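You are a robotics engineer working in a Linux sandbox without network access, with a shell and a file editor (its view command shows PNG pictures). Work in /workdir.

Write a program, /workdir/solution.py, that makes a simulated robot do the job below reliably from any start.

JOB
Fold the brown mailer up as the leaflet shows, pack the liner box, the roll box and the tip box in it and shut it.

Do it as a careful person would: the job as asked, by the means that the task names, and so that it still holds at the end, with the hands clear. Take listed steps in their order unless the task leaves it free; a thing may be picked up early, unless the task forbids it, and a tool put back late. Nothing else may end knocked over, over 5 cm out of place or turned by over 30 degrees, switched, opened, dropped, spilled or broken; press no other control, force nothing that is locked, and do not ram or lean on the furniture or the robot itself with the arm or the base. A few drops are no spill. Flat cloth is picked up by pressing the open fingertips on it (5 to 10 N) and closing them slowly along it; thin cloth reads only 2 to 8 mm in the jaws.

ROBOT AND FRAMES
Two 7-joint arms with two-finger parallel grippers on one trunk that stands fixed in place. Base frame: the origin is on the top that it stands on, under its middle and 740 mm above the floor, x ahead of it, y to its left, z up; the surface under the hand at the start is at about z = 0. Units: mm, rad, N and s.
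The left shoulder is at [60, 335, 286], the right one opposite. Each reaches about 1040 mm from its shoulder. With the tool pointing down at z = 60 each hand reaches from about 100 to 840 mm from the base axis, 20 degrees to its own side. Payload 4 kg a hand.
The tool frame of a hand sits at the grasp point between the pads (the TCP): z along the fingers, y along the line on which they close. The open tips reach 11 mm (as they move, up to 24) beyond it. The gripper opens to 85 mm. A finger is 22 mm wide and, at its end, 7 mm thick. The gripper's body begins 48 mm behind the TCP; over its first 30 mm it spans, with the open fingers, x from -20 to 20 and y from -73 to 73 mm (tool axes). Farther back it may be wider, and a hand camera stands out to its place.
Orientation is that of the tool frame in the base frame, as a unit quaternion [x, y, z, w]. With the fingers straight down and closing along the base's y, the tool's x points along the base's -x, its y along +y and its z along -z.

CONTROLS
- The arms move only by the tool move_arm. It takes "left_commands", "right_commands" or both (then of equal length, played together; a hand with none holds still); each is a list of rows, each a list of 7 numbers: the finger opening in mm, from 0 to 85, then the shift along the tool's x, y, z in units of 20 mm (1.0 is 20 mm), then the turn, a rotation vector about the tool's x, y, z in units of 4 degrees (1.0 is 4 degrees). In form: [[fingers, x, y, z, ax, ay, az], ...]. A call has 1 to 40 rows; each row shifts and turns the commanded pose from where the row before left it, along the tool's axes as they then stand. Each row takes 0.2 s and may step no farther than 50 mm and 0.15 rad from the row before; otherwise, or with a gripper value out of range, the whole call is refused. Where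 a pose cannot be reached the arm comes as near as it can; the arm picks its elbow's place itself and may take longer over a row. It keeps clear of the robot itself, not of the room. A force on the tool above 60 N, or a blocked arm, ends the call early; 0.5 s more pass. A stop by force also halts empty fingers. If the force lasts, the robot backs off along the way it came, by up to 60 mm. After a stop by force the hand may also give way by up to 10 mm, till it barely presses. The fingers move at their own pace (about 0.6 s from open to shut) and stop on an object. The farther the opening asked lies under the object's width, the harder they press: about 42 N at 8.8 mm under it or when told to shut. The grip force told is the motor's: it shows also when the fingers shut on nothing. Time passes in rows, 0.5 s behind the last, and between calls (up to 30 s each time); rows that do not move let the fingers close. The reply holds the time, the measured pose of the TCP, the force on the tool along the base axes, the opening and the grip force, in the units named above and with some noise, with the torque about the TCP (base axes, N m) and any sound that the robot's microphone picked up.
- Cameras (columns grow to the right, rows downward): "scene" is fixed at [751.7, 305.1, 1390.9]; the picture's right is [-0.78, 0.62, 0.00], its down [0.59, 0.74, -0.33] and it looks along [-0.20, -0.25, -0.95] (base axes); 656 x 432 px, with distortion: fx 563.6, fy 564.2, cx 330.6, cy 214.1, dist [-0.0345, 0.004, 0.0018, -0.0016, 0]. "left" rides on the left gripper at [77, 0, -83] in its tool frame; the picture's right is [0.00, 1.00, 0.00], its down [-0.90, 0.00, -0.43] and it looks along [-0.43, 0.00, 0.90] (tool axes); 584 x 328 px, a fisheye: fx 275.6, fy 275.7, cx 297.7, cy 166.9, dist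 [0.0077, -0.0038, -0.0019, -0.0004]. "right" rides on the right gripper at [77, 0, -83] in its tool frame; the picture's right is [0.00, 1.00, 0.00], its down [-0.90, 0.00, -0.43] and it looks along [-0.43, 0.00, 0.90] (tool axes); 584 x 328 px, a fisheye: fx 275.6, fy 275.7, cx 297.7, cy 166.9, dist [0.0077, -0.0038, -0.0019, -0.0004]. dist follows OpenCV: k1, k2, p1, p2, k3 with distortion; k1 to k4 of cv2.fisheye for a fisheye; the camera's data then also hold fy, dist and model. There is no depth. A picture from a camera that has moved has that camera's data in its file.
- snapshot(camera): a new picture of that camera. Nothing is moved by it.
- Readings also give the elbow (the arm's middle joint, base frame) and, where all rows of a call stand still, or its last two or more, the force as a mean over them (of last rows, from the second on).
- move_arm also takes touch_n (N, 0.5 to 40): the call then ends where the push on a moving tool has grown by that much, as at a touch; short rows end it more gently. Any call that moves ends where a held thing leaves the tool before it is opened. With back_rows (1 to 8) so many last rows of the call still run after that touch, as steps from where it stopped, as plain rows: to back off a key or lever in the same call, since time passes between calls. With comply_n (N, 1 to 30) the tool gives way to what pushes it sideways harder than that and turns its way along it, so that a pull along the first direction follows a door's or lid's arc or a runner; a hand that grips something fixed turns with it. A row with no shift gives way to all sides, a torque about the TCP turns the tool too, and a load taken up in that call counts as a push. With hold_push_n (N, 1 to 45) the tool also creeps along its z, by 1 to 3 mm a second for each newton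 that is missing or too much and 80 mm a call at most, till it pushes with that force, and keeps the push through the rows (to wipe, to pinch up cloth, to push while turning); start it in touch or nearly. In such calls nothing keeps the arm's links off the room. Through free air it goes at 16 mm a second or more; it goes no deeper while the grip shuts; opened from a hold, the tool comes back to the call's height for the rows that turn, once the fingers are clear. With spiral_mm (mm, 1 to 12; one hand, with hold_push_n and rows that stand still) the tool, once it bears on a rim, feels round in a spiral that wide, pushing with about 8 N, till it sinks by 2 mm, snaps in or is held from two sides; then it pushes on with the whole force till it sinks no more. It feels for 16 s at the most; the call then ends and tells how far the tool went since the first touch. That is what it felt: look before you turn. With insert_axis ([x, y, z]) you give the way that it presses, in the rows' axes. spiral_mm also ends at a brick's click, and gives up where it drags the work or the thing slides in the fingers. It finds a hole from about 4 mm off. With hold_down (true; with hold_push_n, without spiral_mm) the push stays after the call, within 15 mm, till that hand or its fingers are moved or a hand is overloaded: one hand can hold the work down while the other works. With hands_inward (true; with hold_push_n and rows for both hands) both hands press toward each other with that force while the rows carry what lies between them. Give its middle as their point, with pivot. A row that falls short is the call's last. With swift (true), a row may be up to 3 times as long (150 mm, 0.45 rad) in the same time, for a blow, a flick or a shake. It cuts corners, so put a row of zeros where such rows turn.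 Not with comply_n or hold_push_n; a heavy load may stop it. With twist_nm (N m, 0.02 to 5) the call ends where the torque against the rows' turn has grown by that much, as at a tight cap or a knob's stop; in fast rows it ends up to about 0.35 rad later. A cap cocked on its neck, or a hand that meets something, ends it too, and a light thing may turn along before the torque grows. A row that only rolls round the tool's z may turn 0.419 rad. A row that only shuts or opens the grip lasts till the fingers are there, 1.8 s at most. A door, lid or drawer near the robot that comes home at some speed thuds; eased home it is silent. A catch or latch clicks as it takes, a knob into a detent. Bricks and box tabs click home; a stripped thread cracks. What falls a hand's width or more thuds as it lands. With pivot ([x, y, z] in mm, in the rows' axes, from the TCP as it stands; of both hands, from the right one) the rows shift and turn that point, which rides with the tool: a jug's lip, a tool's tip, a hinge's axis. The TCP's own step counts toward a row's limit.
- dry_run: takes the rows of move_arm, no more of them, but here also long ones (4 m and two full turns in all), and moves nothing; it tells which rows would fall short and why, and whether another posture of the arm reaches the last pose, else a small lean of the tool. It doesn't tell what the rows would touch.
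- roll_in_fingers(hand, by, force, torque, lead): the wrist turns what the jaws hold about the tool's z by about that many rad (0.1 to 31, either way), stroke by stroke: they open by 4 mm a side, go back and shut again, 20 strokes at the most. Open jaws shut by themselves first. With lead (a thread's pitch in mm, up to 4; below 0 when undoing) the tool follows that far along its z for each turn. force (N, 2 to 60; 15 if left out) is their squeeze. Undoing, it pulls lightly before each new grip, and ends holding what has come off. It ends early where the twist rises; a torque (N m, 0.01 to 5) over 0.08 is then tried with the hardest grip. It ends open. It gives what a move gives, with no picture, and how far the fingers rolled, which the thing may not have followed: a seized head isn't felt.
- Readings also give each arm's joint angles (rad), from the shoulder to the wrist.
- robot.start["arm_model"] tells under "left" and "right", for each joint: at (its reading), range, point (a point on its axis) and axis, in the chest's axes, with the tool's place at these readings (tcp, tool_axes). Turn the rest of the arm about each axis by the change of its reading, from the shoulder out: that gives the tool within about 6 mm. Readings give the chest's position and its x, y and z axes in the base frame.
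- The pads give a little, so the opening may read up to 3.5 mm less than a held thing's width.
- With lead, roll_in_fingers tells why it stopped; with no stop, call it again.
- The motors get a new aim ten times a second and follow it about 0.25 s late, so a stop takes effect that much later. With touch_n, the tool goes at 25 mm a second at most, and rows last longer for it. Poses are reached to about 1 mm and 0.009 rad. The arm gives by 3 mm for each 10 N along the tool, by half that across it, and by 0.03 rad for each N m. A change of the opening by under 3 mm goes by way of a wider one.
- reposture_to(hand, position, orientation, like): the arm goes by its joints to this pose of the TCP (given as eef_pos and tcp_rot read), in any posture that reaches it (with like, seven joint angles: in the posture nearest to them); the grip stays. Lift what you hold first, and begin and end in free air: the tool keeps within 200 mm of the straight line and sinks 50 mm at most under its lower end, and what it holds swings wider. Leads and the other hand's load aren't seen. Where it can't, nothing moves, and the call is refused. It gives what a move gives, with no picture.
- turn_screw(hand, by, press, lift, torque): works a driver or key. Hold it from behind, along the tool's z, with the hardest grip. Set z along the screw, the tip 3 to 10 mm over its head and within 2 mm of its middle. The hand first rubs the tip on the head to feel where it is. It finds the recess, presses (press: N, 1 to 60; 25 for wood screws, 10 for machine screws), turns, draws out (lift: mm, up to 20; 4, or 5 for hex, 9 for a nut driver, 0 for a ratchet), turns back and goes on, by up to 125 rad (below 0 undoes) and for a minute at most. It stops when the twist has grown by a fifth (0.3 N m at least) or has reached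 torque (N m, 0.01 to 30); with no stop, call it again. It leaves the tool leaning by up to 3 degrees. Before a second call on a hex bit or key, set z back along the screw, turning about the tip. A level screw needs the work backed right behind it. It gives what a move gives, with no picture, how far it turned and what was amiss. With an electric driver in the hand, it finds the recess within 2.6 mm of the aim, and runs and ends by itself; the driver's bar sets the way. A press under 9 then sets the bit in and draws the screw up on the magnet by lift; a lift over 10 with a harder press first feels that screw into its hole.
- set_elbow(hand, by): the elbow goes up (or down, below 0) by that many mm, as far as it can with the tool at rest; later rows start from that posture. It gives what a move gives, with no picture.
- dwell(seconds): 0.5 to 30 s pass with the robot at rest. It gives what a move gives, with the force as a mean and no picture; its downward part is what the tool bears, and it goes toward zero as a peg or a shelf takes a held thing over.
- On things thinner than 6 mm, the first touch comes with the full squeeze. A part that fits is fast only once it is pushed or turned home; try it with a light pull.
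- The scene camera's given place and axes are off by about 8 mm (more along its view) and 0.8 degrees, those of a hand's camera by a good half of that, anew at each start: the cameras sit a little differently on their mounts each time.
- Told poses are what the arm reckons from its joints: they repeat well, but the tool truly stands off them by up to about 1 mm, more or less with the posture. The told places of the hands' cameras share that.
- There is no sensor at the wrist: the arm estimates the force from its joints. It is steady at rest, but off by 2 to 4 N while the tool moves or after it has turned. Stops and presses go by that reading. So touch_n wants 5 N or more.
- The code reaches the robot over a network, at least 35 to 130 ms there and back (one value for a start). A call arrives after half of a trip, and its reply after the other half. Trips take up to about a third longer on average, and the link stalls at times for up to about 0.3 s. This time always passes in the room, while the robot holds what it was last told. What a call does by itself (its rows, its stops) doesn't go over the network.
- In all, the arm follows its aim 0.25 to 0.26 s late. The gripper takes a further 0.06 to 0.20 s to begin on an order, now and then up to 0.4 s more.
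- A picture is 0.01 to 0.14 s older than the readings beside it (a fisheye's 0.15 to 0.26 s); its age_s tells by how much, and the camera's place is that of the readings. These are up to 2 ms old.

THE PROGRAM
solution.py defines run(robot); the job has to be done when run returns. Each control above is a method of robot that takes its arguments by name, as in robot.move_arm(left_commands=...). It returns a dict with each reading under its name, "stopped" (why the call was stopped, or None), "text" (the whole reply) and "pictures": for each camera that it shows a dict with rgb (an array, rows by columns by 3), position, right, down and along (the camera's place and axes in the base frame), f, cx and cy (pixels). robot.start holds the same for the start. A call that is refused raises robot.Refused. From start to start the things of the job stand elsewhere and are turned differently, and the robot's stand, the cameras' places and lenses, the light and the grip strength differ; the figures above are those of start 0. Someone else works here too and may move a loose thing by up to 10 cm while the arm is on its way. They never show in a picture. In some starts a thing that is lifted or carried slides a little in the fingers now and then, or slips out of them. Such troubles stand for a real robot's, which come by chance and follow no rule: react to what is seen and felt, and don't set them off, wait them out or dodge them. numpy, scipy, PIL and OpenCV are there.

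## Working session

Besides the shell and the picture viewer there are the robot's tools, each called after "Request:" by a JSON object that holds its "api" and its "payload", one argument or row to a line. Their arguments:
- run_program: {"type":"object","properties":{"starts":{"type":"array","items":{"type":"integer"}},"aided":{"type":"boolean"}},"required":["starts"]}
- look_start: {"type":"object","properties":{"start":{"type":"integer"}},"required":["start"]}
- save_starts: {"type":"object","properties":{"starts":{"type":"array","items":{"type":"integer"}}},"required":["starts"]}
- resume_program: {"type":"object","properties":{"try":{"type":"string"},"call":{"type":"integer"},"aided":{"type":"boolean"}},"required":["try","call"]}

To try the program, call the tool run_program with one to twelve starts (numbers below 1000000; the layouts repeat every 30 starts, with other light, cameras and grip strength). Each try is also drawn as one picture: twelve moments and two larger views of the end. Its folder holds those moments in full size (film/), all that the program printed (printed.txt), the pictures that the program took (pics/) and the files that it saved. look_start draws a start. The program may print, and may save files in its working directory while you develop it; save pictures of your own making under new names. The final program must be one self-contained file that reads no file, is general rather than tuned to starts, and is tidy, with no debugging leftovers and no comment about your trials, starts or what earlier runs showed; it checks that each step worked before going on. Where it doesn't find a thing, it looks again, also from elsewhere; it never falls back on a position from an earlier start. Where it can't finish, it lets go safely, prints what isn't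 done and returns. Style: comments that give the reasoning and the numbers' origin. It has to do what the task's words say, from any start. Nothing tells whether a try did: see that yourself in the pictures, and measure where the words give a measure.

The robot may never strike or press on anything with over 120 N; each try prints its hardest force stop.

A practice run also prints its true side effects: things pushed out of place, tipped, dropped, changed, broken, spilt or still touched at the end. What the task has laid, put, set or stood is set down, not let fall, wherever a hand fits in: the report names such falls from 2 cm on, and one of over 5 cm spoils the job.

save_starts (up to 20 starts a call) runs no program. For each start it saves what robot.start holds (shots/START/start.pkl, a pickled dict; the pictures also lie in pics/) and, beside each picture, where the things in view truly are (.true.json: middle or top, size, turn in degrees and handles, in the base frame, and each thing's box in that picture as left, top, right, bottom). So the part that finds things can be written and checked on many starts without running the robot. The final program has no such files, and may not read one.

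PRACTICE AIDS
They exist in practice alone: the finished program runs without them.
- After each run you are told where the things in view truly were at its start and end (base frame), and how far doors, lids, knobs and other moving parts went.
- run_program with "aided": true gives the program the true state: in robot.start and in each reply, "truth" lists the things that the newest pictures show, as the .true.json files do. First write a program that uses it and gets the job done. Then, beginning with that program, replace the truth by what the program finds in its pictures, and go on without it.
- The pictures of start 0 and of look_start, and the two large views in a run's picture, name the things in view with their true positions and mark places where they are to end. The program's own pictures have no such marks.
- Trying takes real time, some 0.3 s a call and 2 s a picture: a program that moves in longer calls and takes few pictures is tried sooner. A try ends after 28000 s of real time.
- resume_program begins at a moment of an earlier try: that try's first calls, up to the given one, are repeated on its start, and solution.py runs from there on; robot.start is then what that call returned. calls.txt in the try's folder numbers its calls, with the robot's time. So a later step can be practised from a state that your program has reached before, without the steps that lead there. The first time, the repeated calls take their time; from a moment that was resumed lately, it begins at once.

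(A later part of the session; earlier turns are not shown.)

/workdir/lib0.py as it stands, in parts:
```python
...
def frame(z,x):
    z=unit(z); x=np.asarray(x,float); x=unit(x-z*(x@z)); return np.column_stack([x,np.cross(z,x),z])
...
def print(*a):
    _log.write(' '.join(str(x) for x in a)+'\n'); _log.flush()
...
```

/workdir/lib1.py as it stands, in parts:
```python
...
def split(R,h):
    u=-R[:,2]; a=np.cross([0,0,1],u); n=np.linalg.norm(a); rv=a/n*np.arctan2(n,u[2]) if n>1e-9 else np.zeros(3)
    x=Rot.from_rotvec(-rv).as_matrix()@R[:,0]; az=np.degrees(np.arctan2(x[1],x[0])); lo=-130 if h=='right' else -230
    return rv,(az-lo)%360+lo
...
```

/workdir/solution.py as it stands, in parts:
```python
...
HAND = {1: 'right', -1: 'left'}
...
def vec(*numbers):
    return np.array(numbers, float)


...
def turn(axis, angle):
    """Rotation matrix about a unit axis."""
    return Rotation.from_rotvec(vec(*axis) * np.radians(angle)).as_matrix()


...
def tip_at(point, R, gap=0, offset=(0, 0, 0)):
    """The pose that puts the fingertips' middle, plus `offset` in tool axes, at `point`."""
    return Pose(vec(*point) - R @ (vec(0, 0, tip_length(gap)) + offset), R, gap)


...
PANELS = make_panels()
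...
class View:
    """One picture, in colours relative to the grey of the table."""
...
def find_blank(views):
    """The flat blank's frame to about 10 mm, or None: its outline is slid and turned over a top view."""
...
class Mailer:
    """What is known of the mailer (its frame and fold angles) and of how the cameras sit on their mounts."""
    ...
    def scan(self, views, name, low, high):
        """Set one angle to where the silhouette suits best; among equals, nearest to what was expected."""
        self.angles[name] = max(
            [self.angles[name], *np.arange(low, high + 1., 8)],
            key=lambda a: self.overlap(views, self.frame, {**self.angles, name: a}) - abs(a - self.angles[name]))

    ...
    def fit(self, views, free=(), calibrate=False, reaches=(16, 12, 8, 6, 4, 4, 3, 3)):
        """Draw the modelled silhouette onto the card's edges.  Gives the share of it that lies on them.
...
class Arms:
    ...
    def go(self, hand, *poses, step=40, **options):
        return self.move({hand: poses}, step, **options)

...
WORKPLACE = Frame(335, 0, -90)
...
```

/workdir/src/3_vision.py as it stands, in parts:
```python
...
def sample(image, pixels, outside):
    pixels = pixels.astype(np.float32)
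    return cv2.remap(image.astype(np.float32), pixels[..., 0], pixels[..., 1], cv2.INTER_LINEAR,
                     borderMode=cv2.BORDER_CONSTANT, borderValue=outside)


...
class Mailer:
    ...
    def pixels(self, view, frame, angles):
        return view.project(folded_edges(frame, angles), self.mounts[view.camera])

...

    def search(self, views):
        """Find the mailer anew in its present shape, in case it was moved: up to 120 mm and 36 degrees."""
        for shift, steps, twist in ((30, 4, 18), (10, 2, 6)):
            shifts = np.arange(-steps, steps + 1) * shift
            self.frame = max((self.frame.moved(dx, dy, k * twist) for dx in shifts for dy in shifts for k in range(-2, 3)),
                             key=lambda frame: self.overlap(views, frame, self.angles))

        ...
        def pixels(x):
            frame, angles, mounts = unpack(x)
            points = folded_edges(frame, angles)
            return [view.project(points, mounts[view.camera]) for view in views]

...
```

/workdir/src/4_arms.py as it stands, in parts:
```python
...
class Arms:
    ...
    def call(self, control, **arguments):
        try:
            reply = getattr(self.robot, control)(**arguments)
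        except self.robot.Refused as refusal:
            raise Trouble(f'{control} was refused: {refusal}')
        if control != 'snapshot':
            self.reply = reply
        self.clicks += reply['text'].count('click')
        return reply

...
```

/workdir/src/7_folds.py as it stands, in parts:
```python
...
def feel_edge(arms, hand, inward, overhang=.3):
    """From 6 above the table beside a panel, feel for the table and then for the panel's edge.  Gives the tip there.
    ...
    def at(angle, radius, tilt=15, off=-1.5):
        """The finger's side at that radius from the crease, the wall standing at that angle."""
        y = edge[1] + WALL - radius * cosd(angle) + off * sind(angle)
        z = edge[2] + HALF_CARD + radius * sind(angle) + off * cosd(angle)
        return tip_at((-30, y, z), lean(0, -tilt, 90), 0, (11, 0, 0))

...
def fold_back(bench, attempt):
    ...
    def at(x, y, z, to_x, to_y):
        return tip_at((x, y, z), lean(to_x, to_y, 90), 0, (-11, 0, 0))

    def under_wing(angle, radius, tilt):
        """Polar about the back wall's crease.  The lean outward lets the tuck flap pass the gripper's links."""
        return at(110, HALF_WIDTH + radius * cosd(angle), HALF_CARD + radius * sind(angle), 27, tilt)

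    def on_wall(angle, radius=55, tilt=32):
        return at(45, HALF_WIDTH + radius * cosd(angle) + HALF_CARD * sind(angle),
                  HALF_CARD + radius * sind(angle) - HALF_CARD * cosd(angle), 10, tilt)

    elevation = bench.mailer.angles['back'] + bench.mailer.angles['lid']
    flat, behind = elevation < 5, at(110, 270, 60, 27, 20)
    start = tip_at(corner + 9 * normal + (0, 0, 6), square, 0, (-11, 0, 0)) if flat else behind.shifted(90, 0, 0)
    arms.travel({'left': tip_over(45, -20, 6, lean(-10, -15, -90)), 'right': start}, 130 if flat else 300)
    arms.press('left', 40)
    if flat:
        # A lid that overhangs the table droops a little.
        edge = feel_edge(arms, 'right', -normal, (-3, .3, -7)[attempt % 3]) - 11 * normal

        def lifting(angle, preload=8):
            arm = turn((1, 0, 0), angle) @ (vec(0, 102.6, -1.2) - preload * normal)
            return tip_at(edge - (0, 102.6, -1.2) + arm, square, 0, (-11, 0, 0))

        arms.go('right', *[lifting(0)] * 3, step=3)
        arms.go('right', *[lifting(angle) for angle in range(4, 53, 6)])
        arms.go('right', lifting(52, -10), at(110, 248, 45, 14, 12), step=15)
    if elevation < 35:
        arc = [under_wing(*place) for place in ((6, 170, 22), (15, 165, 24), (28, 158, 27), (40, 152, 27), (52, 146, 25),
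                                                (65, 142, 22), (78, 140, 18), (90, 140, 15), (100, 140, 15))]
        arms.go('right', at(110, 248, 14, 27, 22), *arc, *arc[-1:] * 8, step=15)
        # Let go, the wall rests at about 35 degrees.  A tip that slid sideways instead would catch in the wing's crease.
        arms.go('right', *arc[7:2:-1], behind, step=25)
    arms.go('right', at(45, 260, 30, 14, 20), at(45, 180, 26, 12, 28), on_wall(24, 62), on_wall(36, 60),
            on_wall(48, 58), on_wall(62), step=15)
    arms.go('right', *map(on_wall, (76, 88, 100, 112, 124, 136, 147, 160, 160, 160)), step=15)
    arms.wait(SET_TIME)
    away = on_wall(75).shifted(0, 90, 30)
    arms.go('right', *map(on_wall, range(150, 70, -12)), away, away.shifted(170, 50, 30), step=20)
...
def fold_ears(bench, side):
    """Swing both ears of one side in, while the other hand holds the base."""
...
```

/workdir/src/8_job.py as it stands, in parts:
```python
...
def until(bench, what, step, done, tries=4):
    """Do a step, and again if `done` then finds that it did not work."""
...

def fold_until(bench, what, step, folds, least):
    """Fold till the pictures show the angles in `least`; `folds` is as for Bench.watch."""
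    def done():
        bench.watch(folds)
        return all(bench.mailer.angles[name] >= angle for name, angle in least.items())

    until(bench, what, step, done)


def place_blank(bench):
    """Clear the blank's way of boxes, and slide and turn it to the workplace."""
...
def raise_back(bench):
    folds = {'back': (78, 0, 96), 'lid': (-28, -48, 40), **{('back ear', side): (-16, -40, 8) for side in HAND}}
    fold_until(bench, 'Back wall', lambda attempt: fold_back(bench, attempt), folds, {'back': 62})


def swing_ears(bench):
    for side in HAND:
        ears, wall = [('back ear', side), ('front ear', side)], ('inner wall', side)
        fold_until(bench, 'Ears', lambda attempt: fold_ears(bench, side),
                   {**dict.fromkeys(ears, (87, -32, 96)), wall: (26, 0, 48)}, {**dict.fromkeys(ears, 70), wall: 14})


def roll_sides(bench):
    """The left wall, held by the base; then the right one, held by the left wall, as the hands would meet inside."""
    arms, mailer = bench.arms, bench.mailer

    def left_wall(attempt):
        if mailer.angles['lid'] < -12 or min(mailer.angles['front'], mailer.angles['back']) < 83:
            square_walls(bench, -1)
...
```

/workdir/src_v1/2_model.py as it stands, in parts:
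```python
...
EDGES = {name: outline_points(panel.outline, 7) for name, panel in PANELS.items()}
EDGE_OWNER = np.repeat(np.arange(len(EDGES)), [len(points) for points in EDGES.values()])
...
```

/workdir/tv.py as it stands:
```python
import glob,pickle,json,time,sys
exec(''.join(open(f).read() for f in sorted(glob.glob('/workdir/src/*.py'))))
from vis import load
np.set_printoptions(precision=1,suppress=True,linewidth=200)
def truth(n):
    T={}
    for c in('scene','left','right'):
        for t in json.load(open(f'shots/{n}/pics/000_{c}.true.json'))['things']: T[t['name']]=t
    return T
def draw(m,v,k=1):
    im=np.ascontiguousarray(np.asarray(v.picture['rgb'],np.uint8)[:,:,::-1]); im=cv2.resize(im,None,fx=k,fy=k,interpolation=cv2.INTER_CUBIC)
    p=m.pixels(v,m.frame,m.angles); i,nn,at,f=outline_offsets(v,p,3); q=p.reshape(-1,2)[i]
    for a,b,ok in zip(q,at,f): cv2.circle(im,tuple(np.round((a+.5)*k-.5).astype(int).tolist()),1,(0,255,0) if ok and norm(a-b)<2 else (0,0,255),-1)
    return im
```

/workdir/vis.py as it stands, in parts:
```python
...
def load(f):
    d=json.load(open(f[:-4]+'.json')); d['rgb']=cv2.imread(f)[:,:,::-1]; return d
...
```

View /workdir/m154.png

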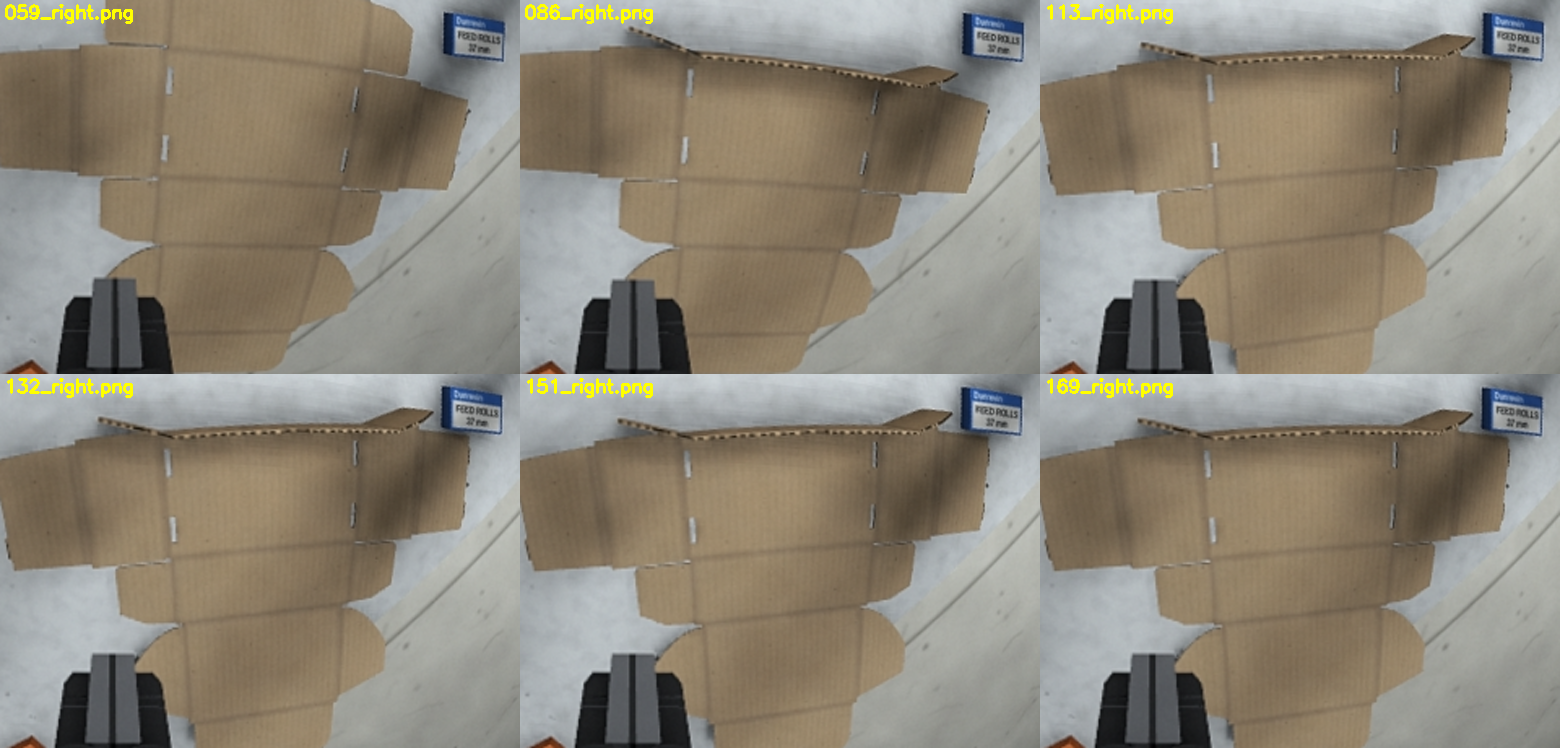

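View /workdir/m164.png

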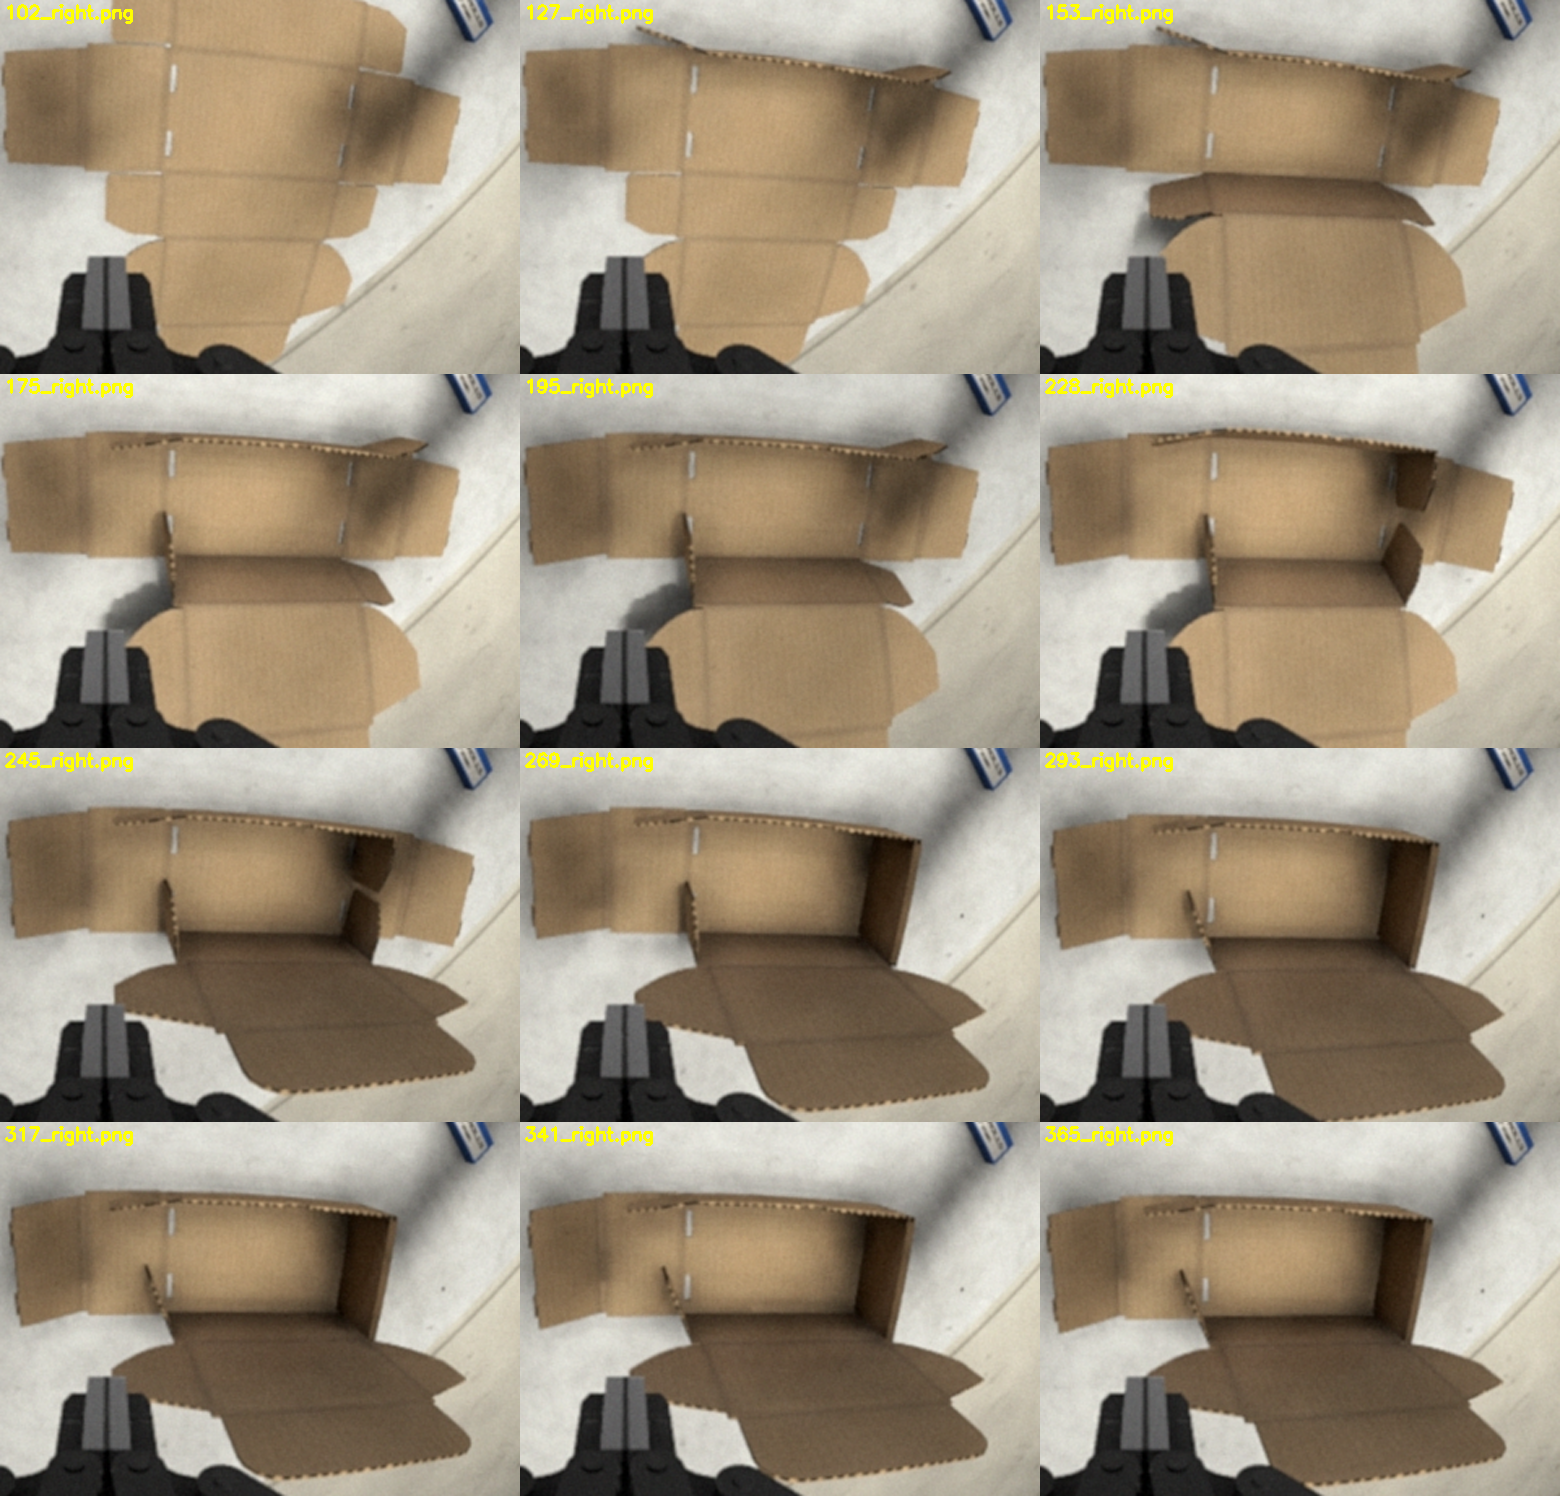

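```bash
cd /workdir && sed -n 160,232p solution.py && sed -n 276,337p solution.py && cat > off.py <<'E'
import sys,glob,json,numpy as np,cv2
exec(open('/workdir/tv.py').read())
def V(p):
    J=json.load(open(p[:-3]+'json')); J['rgb']=cv2.imread(p)[...,::-1].copy(); J.setdefault('model','fisheye')
    return View(p.split('_')[-1][:-4],J)
def calib(d):
    ps=[p for p in sorted(glob.glob(d+'/pics/*.png')) if '/000_' not in p and 'scene' not in p]
    vs=[V(p) for p in ps[:6]]; m=Mailer(); m.frame=find_blank(vs); m.fit(vs,calibrate=True); return m,ps
def watch(m,views,folds):
    m.angles.update({n:a[0] for n,a in folds.items()})
    free=[n for n in PANELS if n in folds or m.angles[n] and n not in m.fixed]
    for n in [*folds]*2: m.scan(views,n,*folds[n][1:])
    return m.fit(views,free)
def show(m,q): print(round(q,2),m.frame.origin.round(1),round(m.frame.yaw,1),{k:round(float(v)) for k,v in m.angles.items() if v})
FRONT={'front': (86, 0, 104), **{('front ear', side): (-20, -40, 8) for side in HAND}}
BACK={'back': (78, 0, 96), 'lid': (-28, -48, 40), **{('back ear', side): (-16, -40, 8) for side in HAND}}
if __name__=='__main__':
    d='runs/066_start154'; m,ps=calib(d); m.frame=WORKPLACE
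    pr=lambda n:[V(f'{d}/pics/{n:03d}_left.png'),V(f'{d}/pics/{n+1:03d}_right.png')]
    show(m,watch(m,pr(58),{})); show(m,watch(m,pr(85),FRONT))
    for n in(112,131,150,168): show(m,watch(m,pr(n),BACK))
E
python off.py
```

```text
# Length and width of the small boxes; all are BOX_HEIGHT high.
BOXES = {'roll box': (85, 44), 'tip box': (75, 46), 'liner box': (110, 40)}
BOX_HEIGHT = 16

# The blank's measures, taken from top views of it.  The card is 3 thick and
# its creases act as hinges in its middle plane.
HALF_CARD = 1.5
HALF_LENGTH, HALF_WIDTH = 98.3, 59
WALL = 71
RIM = WALL + HALF_CARD
LID_LENGTH, TUCK_LENGTH = 114.5, 64.5


class Panel(NamedTuple):
    """A stiff part of the blank: the panel it hangs on, its crease and its outline when flat."""
    parent: object
    crease: tuple
    axis: tuple
    outline: list


def rectangle(x0, x1, y0, y1):
    return [(x0, y0), (x1, y0), (x1, y1), (x0, y1)]


def make_panels():
    panels = {
        'base': Panel(None, (0, 0), (1, 0), rectangle(-98.3, 98.3, -59, 59)),
        'front': Panel('base', (0, -59), (-1, 0), rectangle(-96.5, 96.5, -130, -59)),
        'back': Panel('base', (0, 59), (1, 0), rectangle(-96.5, 96.5, 59, 130)),
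        'lid': Panel('back', (0, 130), (1, 0), rectangle(-87, 87, 130, 244.5)),
        'tuck': Panel('lid', (0, 244.5), (1, 0), [(-83, 244.5), (83, 244.5), (83, 292), (77, 303), (66, 309),
                                                 (-66, 309), (-77, 303), (-83, 292)]),
    }
    ear = [(95, 62.6), (150, 62.6), (150, 112), (125, 126), (95, 129)]
    for side in HAND:
        for name, parent, crease, outline in (
                ('front ear', 'front', 95, [(x, -y) for x, y in ear]),
                ('back ear', 'back', 95, ear),
                ('wing', 'lid', 87, [(87, 133), (100, 135), (125, 150), (150, 182), (150, 217), (87, 238)]),
                ('outer wall', 'base', 98.3, rectangle(98.3, 169.3, -60, 60)),
                ('wall top', ('outer wall', side), 169.3, rectangle(169.3, 176, -57, 57)),
                ('inner wall', ('wall top', side), 176, [(176, -57), (246.5, -53), (246.5, 53), (176, 57)])):
            panels[name, side] = Panel(parent, (side * crease, 0), (0, -side), [(side * x, y) for x, y in outline])
    return panels


def outline_points(outline, spacing):
    corners = np.array(outline, float)
    return np.vstack([np.linspace(a, b, int(np.ceil(norm(b - a) / spacing)), endpoint=False)
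                      for a, b in zip(corners, np.roll(corners, -1, axis=0))])


PANELS = make_panels()
EDGES = {name: outline_points(panel.outline, 7) for name, panel in PANELS.items()}
EDGE_OWNER = np.repeat(np.arange(len(EDGES)), [len(points) for points in EDGES.values()])
EDGE_STARTS = np.flatnonzero(np.diff(EDGE_OWNER)) + 1


def folded_edges(frame, angles):
    """Points round every panel in the base frame, on its lower and on its upper face: (2, n, 3)."""
    placed, faces = {None: (np.eye(3), np.zeros(3))}, []
    for name, panel in PANELS.items():
        R, shift = placed[panel.parent]
        if angles.get(name):
            fold, crease = turn((*panel.axis, 0), angles[name]), vec(*panel.crease, HALF_CARD)
            R, shift = R @ fold, R @ (crease - fold @ crease) + shift
        placed[name] = R, shift
        lower = EDGES[name] @ R[:, :2].T + shift
        faces.append(np.stack([lower, lower + 2 * HALF_CARD * R[:, 2]]))
    return frame.out(np.concatenate(faces, axis=1))

# -------------------------------------------------------------------- seeing

class View:
    """One picture, in colours relative to the grey of the table."""

    def __init__(self, camera, picture):
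        self.camera, self.picture = camera, picture
        self.position = vec(*picture['position'])
        self.axes = np.array([picture['right'], picture['down'], picture['along']], float)
        rgb = cv2.GaussianBlur(np.asarray(picture['rgb'], np.float32)[..., :3], (0, 0), .8) + 1
        # Of what is well lit, the table is the large part that is least warm in colour.
        coarse = cv2.resize(rgb, None, fx=1 / 6, fy=1 / 6, interpolation=cv2.INTER_AREA).reshape(-1, 3)
        lit = coarse[coarse[:, 1] > .65 * np.percentile(coarse[:, 1], 85)]
        order = np.argsort(lit[:, 0] / lit[:, 2])
        red, green, blue = np.moveaxis(rgb / np.median(lit[order[len(lit) // 12:len(lit) // 3]], axis=0), -1, 0)
        self.light = (red + green + blue) / 3
        self.red, self.blue = np.log(red / green), np.log(blue / green)
        # The card has log(R/G) = 0.18 and log(B/G) = -0.26 in sun and shade alike.
        warmth = (self.red - self.blue) / .44
        self.card = np.clip(warmth, 0, 1) * np.clip((2.3 - warmth) * 2, 0, 1) * np.clip(self.red * 10 + 1, 0, 1)
        # The lens's rim and the dark fingers, low in the picture, tell nothing about what is behind them.
        low = np.arange(len(rgb))[:, None] > picture['cy'] + 25
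        self.blind = (self.light < .12) | (low & (self.light < .42) & (self.card < .7))
        self.card[self.blind] = .5

    def project(self, points, mount=np.zeros(6)):
        """Pixels of base-frame points.  `mount`: the camera's shift (mm) and turn (rad) from its told place."""
        q = ((points - self.position) @ self.axes.T - mount[:3]) @ Rotation.from_rotvec(mount[3:]).as_matrix()
        k = self.picture['dist']
        if self.picture['model'] == 'fisheye':
            radius = norm(q[..., :2]) + 1e-9
            angle = np.minimum(np.arctan2(radius, q[..., 2]), 1.5)
            xy = q[..., :2] * (angle * np.polyval([*k[3::-1], 1], angle ** 2) / radius)[..., None]
        else:
            x, y = np.moveaxis(np.clip(q[..., :2] / np.maximum(q[..., 2:], 1), -1.5, 1.5), -1, 0)
            r2 = x * x + y * y
            scale = np.polyval([k[4], k[1], k[0], 1], r2)
            xy = np.stack([x * scale + 2 * k[2] * x * y + k[3] * (r2 + 2 * x * x),
                           y * scale + 2 * k[3] * x * y + k[2] * (r2 + 2 * y * y)], axis=-1)
        return xy * (self.picture['f'], self.picture['fy']) + (self.picture['cx'], self.picture['cy'])

    def colour(self, box):
        """About 1 on that box's print (blue, orange, green), 0 or less on the table and the card."""
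        strength = {'roll box': self.blue / .4,
                    'tip box': np.minimum(self.red + .69 * self.blue, self.red) / .25,
                    'liner box': -np.maximum(self.red, self.blue) / .3}[box]
        return strength * (self.light > .15)

    def silhouette(self, pixels):
        """What the mailer covers, given the pixels of folded_edges."""
        covered = np.zeros(self.card.shape, np.uint8)
        for face in (*pixels, pixels.mean(axis=0)):
            for outline in np.split(np.round(face * 8).astype(np.int32), EDGE_STARTS):
                cv2.fillPoly(covered, [outline], 1, shift=3)
        return covered


def sample(image, pixels, outside):
    pixels = pixels.astype(np.float32)
    return cv2.remap(image.astype(np.float32), pixels[..., 0], pixels[..., 1], cv2.INTER_LINEAR,
                     borderMode=cv2.BORDER_CONSTANT, borderValue=outside)

0.95 [337.4  -0.4   0. ] -91.6 {}
0.93 [338.4   0.8   0. ] -91.9 {'front': 87, ('front ear', 1): -17, ('front ear', -1): -17}
0.9 [329.    4.1   0. ] -83.3 {'front': 89, 'back': 6, 'lid': 5, ('front ear', 1): -19, ('back ear', 1): -15, ('front ear', -1): 1, ('back ear', -1): -5}
0.93 [329.9   3.9   0. ] -83.4 {'front': 89, 'back': 5, 'lid': 7, ('front ear', 1): -18, ('back ear', 1): -6, ('front ear', -1): 2, ('back ear', -1): -7}
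0.93 [329.9   3.7   0. ] -83.4 {'front': 89, 'back': 5, 'lid': 6, ('front ear', 1): -18, ('back ear', 1): -6, ('front ear', -1): 1, ('back ear', -1): -7}
0.93 [330.3   3.4   0. ] -83.3 {'front': 89, 'back': 5, 'lid': 6, ('front ear', 1): -18, ('back ear', 1): -6, ('front ear', -1): 1, ('back ear', -1): -7}
```

```bash
cd /workdir && cat > ear.py <<'E'
exec(open('/workdir/off.py').read().split("if __name__")[0])
from multiprocessing import Pool
def contrast(m,views,ear,angle):
    i=list(PANELS).index(ear); own=np.flatnonzero(EDGE_OWNER==i); E=EDGES[ear]
    own=own[(np.abs(E[:,1])>111)&(np.abs(E[:,0])>105)]
    s=0
    for v in views:
        if not hasattr(v,'grad'):
            L=np.log(v.light+.05); v.grad=cv2.GaussianBlur(np.hypot(cv2.Sobel(L,cv2.CV_32F,1,0),cv2.Sobel(L,cv2.CV_32F,0,1))/8,(0,0),1.)
        s+=sample(v.grad,m.pixels(v,m.frame,{**m.angles,ear:angle})[:,own],0).mean()
    return s/len(views)
def one(d):
    m,ps=calib(d); m.frame=WORKPLACE
    ps=[p for p in sorted(glob.glob(d+'/pics/*.png')) if '/000_' not in p]
    calls=[l.split()[-1] for l in open(d+'/calls.txt') if l.strip()]
    k=0; dw=0; at={}
    for c in calls:
        if c=='dwell': dw+=1
        if c=='snapshot':
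            at.setdefault(dw,k); k+=1
    keys=sorted(at)[1:5]; out=d[5:]
    if len(keys)<4: return out
    pr=lambda k:[V(p) for p in ps[at[k]:at[k]+2]]
    watch(m,pr(keys[0]),FRONT); watch(m,pr(keys[1]),BACK)
    for key,side in zip(keys[2:],HAND):
        vs=pr(key); ears=[('back ear',side),('front ear',side)]
        q=watch(m,vs,{**dict.fromkeys(ears,(87,-32,96)),('inner wall',side):(26,0,48)})
        out+=f' | q{q:.2f} f{m.angles["front"]:.0f} b{m.angles["back"]:.0f}'
        for e in ears:
            A=np.arange(-24,105,4.); c=np.array([contrast(m,vs,e,a) for a in A])
            out+=f' {m.angles[e]:.0f}>{A[c.argmax()]:.0f}({c[A>=72].max()*100:.0f}/{c[A<60].max()*100:.0f})'
    return out
if __name__=='__main__':
    cv2.setNumThreads(1)
    with Pool(8) as p:
        for o in p.imap(one,sorted(glob.glob('runs/066_start*')+glob.glob('runs/062_start*')+glob.glob('runs/058_start*'))): print(o,flush=True)
E
nproc; time OMP_NUM_THREADS=1 timeout 200 python ear.py
```

```text
2
058_start66 | q0.97 f81 b74 86>84(13/5) 87>88(11/6) | q0.97 f82 b74 86>84(18/4) 86>88(10/6)
058_start68 | q0.96 f80 b74 86>84(12/5) 88>88(10/5) | q0.97 f81 b75 87>84(17/4) 87>88(8/5)
058_start69 | q0.97 f80 b76 87>84(11/4) 87>88(9/5) | q0.97 f82 b75 86>80(15/4) 87>88(8/7)
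058_start70 | q0.95 f81 b75 86>84(12/5) 88>88(9/5) | q0.98 f80 b73 86>80(16/4) 87>88(9/7)
058_start76 | q0.96 f82 b75 87>84(12/4) 87>88(11/6) | q0.95 f82 b76 87>84(18/4) 87>88(10/7)
058_start80 | q0.95 f80 b75 86>84(10/5) 88>88(10/5) | q0.97 f83 b75 87>80(15/5) 87>88(8/7)
058_start81 | q0.98 f81 b74 86>84(12/5) 87>88(11/6) | q0.98 f82 b76 88>84(17/4) 87>88(9/6)
058_start84 | q0.98 f82 b74 86>84(12/4) 87>88(11/6) | q0.98 f82 b75 87>80(16/5) 87>88(8/7)
058_start85 | q0.97 f81 b75 86>84(12/4) 87>88(10/6) | q0.97 f81 b75 86>84(17/4) 87>88(10/6)
058_start87 | q0.97 f81 b75 87>84(11/4) 88>88(11/5) | q0.96 f82 b75 87>84(17/4) 87>84(10/6)
058_start88 | q0.98 f82 b75 87>84(11/4) 88>88(10/6) | q0.97 f82 b75 88>84(16/4) 87>88(8/6)
058_start89 | q0.98 f82 b76 86>84(12/4) 88>88(11/6) | q0.96 f83 b76 87>84(16/4) 87>88(9/7)
062_start121 | q0.62 f88 b-9 33>-16(1/4) 87>-20(2/9) | q0.56 f81 b-5 28>-12(1/4) 87>-20(3/13)
062_start122 | q0.98 f81 b75 85>84(12/5) 87>88(11/6) | q0.97 f82 b75 87>80(16/5) 87>88(9/7)
062_start124 | q0.96 f82 b75 87>84(11/5) 88>88(10/6) | q0.96 f82 b74 87>84(16/5) 88>4(7/7)
062_start127 | q0.97 f81 b76 85>84(11/5) 87>88(11/6) | q0.97 f82 b75 88>84(17/5) 88>88(10/7)
062_start129 | q0.98 f81 b75 84>84(11/5) 87>88(10/6) | q0.98 f81 b73 86>84(17/4) 86>88(10/6)
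062_start134 | q0.94 f80 b75 85>84(11/4) 88>88(10/5) | q0.98 f81 b75 88>84(16/4) 87>88(8/5)
062_start135 | q0.95 f80 b75 86>84(13/4) 88>88(11/4) | q0.98 f82 b73 85>84(19/4) 86>88(13/5)
062_start137 | q0.94 f82 b76 87>84(12/5) 87>88(10/6) | q0.98 f82 b77 87>84(15/4) 87>88(9/8)
062_start139 | q0.94 f81 b74 87>84(12/4) 87>88(9/4) | q0.98 f81 b73 83>80(20/5) 87>84(11/6)
062_start142 | q0.95 f82 b75 87>84(11/4) 88>88(9/6) | q0.94 f83 b75 87>84(15/4) 86>88(9/6)
062_start143 | q0.98 f82 b76 87>84(12/4) 87>88(12/6) | q0.98 f81 b74 87>84(18/4) 87>88(9/5)
062_start146 | q0.96 f81 b74 86>80(12/4) 87>88(11/5) | q0.97 f82 b75 87>84(20/3) 87>88(17/5)
066_start152 | q0.96 f81 b75 86>84(10/5) 87>88(10/5) | q0.97 f82 b75 87>84(15/5) 87>88(9/6)
066_start154 | q0.88 f89 b1 -2>0(3/7) 87>-24(3/10) | q0.89 f89 b0 -1>4(4/9) 86>-20(2/14)
066_start157 | q0.96 f81 b75 86>84(11/5) 87>88(11/5) | q0.97 f82 b76 88>84(17/4) 87>88(10/6)
066_start159 | q0.98 f81 b76 85>84(12/4) 87>88(11/6) | q0.97 f82 b74 87>84(18/4) 86>88(11/6)
066_start160 | q0.97 f81 b75 87>84(11/4) 88>88(8/4) | q0.97 f83 b76 87>84(12/4) 86>88(9/8)
066_start164 | q0.98 f86 b75 85>84(10/5) 87>0(2/7) | q0.96 f80 b74 87>84(18/4) 87>88(9/7)
066_start167 | q0.94 f81 b74 84>84(11/4) 88>88(9/5) | q0.98 f80 b75 86>80(14/4) 87>88(10/7)
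066_start169 | q0.94 f82 b75 87>84(13/4) 87>88(10/4) | q0.97 f81 b75 87>84(18/3) 86>88(13/6)
066_start171 | q0.96 f82 b76 86>84(11/5) 87>88(10/6) | q0.97 f83 b76 88>84(16/4) 87>88(10/6)
066_start173 | q0.98 f81 b75 86>84(11/4) 88>88(10/6) | q0.97 f82 b76 88>84(15/4) 87>88(9/6)
066_start176 | q0.92 f81 b76 86>84(12/4) 87>88(11/5) | q0.98 f82 b76 83>80(17/5) 88>80(11/6)
066_start178 | q0.66 f113 b74 87>84(11/4) 87>84(7/2) | q0.72 f112 b74 88>84(16/4) 87>88(6/3)
real	0m47.913s
user	1m32.454s
sys	0m1.342s
```

```bash
cd /workdir && cat ed.py && python - <<'E'
import re
def sub(f,a,b):
    s=open(f).read(); assert s.count(a)==1,(f,a,s.count(a)); open(f,'w').write(s.replace(a,b))
sub('src/3_vision.py','''    def search(self, views):
''','''    def ear_angle(self, views, ear):
        """An ear over the brown side wall leaves no mark on the silhouette, but its cut upper edge shows as a line.

        Creases and shadows make lines too, up to as strong, so a folded ear is favoured by half.
        """
        x, y = np.abs(EDGES[ear]).T
        rim = np.flatnonzero(EDGE_OWNER == list(PANELS).index(ear))[(x > 105) & (y > 111)]
        slopes = [cv2.GaussianBlur(np.hypot(*np.gradient(np.log(view.light + .05))), (0, 0), 1) for view in views]

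        def contrast(angle):
            return sum(sample(slope, self.pixels(view, self.frame, {**self.angles, ear: angle})[:, rim], 0).mean()
                       for view, slope in zip(views, slopes))

        return max(range(-24, 100, 4), key=lambda angle: contrast(angle) * (1.5 if angle > 70 else 1))

    def search(self, views):
''')
sub('src/8_job.py','''def swing_ears(bench):
    for side in HAND:
        ears, wall = [('back ear', side), ('front ear', side)], ('inner wall', side)
        fold_until(bench, 'Ears', lambda attempt: fold_ears(bench, side),
                   {**dict.fromkeys(ears, (87, -32, 96)), wall: (26, 0, 48)}, {**dict.fromkeys(ears, 70), wall: 14})
''','''def swing_ears(bench):
    mailer = bench.mailer
    for side in HAND:
        ears, wall = [('back ear', side), ('front ear', side)], ('inner wall', side)

        def done():
            views = bench.watch({**dict.fromkeys(ears, (87, -32, 96)), wall: (26, 0, 48)})
            seen = {ear: mailer.ear_angle(views, ear) for ear in ears}
            mailer.angles.update({ear: angle for ear, angle in seen.items() if angle < 70})
            return all(mailer.angles[ear] > 70 for ear in ears) and mailer.angles[wall] >= 14

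        until(bench, 'Ears', lambda attempt: fold_ears(bench, side), done, tries=5)
''')
sub('src/7_folds.py','''    elevation = bench.mailer.angles['back'] + bench.mailer.angles['lid']
    flat, behind = elevation < 5, at(110, 270, 60, 27, 20)
''','''    # The leaning tip gets under a wing that stands at about 10 degrees; near that, the tries take turns with lifting it more.
    elevation = bench.mailer.angles['back'] + bench.mailer.angles['lid']
    flat, behind = elevation < (8 if attempt % 2 else 15), at(110, 270, 60, 27, 20)
''')
sub('src/7_folds.py','''        edge = feel_edge(arms, 'right', -normal, (-3, .3, -7)[attempt % 3]) - 11 * normal

        def lifting(angle, preload=8):
            arm = turn((1, 0, 0), angle) @ (vec(0, 102.6, -1.2) - preload * normal)
            return tip_at(edge - (0, 102.6, -1.2) + arm, square, 0, (-11, 0, 0))

        arms.go('right', *[lifting(0)] * 3, step=3)
        arms.go('right', *[lifting(angle) for angle in range(4, 53, 6)])
''','''        edge = feel_edge(arms, 'right', -normal, (-3, .3, -7)[attempt % 3]) - 11 * normal
        rest, from_crease = elevation if elevation > 5 else 0, vec(0, 102.6, -1.2)

        def lifting(angle, preload=8):
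            arm = turn((1, 0, 0), angle) @ (from_crease - preload * normal)
            return tip_at(edge - turn((1, 0, 0), rest) @ from_crease + arm, square, 0, (-11, 0, 0))

        arms.go('right', *[lifting(rest)] * 3, step=3)
        arms.go('right', *map(lifting, np.linspace(rest + 4, 52, 9)))
''')
sub('src/7_folds.py','''        arc = [under_wing(*place) for place in ((6, 170, 22), (15, 165, 24), (28, 158, 27), (40, 152, 27), (52, 146, 25),
                                                (65, 142, 22), (78, 140, 18), (90, 140, 15), (100, 140, 15))]
''','''        # The wing's edge is 172 from the crease, so the tip is some 9 under it before it rises.
        arc = [under_wing(*place) for place in ((4.5, 163, 22), (15, 160, 24), (28, 156, 27), (40, 152, 27), (52, 146, 25),
                                                (65, 142, 22), (78, 140, 18), (90, 140, 15), (100, 140, 15))]
''')
sub('src/8_job.py','''def fold_until(bench, what, step, folds, least):''','''def fold_until(bench, what, step, folds, least, tries=4):''')
sub('src/8_job.py','''    until(bench, what, step, done)


def place_blank''','''    until(bench, what, step, done, tries)


def place_blank''')
sub('src/8_job.py',"folds, {'back': 62})","folds, {'back': 62}, tries=6)")
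E
./mk && python -m py_compile solution.py && cat > ear2.py <<'E'
s=open('/workdir/ear.py').read()
s=s.replace("""            A=np.arange(-24,105,4.); c=np.array([contrast(m,vs,e,a) for a in A])
            out+=f' {m.angles[e]:.0f}>{A[c.argmax()]:.0f}({c[A>=72].max()*100:.0f}/{c[A<60].max()*100:.0f})'""","""            out+=f' {m.ear_angle(vs,e)}'""").replace("Pool(8)","Pool(2)")
exec(s)
E
OMP_NUM_THREADS=1 timeout 200 python ear2.py; cat runs/062_start121/printed.txt; sed -n 56,100p runs/062_start121/calls.txt | tr '\n' ';'
```

```text
def sub(f,a,b):
    import glob
    f=glob.glob(f'src/{f}_*.py')[0] if isinstance(f,int) else f
    s=open(f).read(); assert s.count(a)==1,(f,s.count(a),a); open(f,'w').write(s.replace(a,b))
def cut(f,a,b,new):
    import glob
    f=glob.glob(f'src/{f}_*.py')[0] if isinstance(f,int) else f
    s=open(f).read(); i=s.index(a); j=s.index(b,i+1) if b else len(s); open(f,'w').write(s[:i]+new+s[j:])
058_start66 | q0.97 f81 b74 84 88 | q0.97 f82 b74 84 88
058_start68 | q0.96 f80 b74 84 88 | q0.97 f81 b75 84 88
058_start69 | q0.97 f80 b76 84 88 | q0.97 f82 b75 80 88
058_start70 | q0.95 f81 b75 84 88 | q0.98 f80 b73 80 88
058_start76 | q0.96 f82 b75 84 88 | q0.95 f82 b76 84 88
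058_start80 | q0.95 f80 b75 84 88 | q0.97 f83 b75 80 88
058_start81 | q0.98 f81 b74 84 88 | q0.98 f82 b76 84 88
058_start84 | q0.98 f82 b74 84 88 | q0.98 f82 b75 80 88
058_start85 | q0.97 f81 b75 84 88 | q0.97 f81 b75 84 88
058_start87 | q0.97 f81 b75 84 88 | q0.96 f82 b75 84 84
058_start88 | q0.98 f82 b75 84 88 | q0.97 f82 b75 84 88
058_start89 | q0.98 f82 b76 84 88 | q0.96 f83 b76 84 88
062_start121 | q0.62 f88 b-9 -16 -20 | q0.56 f81 b-5 -12 -20
062_start122 | q0.98 f81 b75 84 88 | q0.97 f82 b75 80 88
062_start124 | q0.96 f82 b75 84 88 | q0.96 f82 b74 84 88
062_start127 | q0.97 f81 b76 84 88 | q0.97 f82 b75 84 88
062_start129 | q0.98 f81 b75 84 88 | q0.98 f81 b73 84 88
062_start134 | q0.94 f80 b75 84 88 | q0.98 f81 b75 84 88
062_start135 | q0.95 f80 b75 84 88 | q0.98 f82 b73 84 88
062_start137 | q0.94 f82 b76 84 88 | q0.98 f82 b77 84 88
062_start139 | q0.94 f81 b74 84 88 | q0.98 f81 b73 80 84
062_start142 | q0.95 f82 b75 84 88 | q0.94 f83 b75 84 88
062_start143 | q0.98 f82 b76 84 88 | q0.98 f81 b74 84 88
062_start146 | q0.96 f81 b74 80 88 | q0.97 f82 b75 84 88
066_start152 | q0.96 f81 b75 84 88 | q0.97 f82 b75 84 88
066_start154 | q0.88 f89 b1 0 -24 | q0.89 f89 b0 4 -20
066_start157 | q0.96 f81 b75 84 88 | q0.97 f82 b76 84 88
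066_start159 | q0.98 f81 b76 84 88 | q0.97 f82 b74 84 88
066_start160 | q0.97 f81 b75 84 88 | q0.97 f83 b76 84 88
066_start164 | q0.98 f86 b75 84 0 | q0.96 f80 b74 84 88
066_start167 | q0.94 f81 b74 84 88 | q0.98 f80 b75 80 88
066_start169 | q0.94 f82 b75 84 88 | q0.97 f81 b75 84 88
066_start171 | q0.96 f82 b76 84 88 | q0.97 f83 b76 84 88
066_start173 | q0.98 f81 b75 84 88 | q0.97 f82 b76 84 88
066_start176 | q0.92 f81 b76 84 88 | q0.98 f82 b76 80 80
066_start178 | q0.66 f113 b74 84 84 | q0.72 f112 b74 84 88
Back wall: stopped in row 6 (left hand): the force on the tool passed its limit at 60 N (the readings are from after the stop); the commanded pose is now the measured one
The mailer is folded, packed and shut.
56 169.7 s move_arm;57 178.9 s reposture_to;58 185.5 s reposture_to;59 185.6 s snapshot;60 185.7 s snapshot;61 192.3 s reposture_to;62 196.7 s reposture_to;63 196.8 s dry_run;64 201.6 s move_arm;65 203.4 s move_arm;66 208.6 s move_arm;67 210.4 s move_arm;68 213.2 s move_arm;69 217.7 s move_arm;70 227.0 s reposture_to;71 228.5 s reposture_to;72 228.6 s snapshot;73 228.8 s snapshot;74 239.0 s reposture_to;75 239.1 s dry_run;76 244.3 s move_arm;77 246.1 s move_arm;78 250.9 s move_arm;79 252.5 s move_arm;80 255.2 s move_arm;81 258.6 s move_arm;82 263.4 s reposture_to;83 269.5 s reposture_to;84 269.6 s snapshot;85 269.7 s snapshot;86 275.2 s reposture_to;87 280.6 s reposture_to;88 280.7 s dry_run;89 284.4 s move_arm;90 286.2 s move_arm;91 287.4 s move_arm;92 289.1 s move_arm;93 291.6 s move_arm;94 294.1 s move_arm;95 299.4 s reposture_to;96 304.8 s reposture_to;97 304.9 s snapshot;98 305.0 s snapshot;99 310.6 s reposture_to;100 320.3 s reposture_to;
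```

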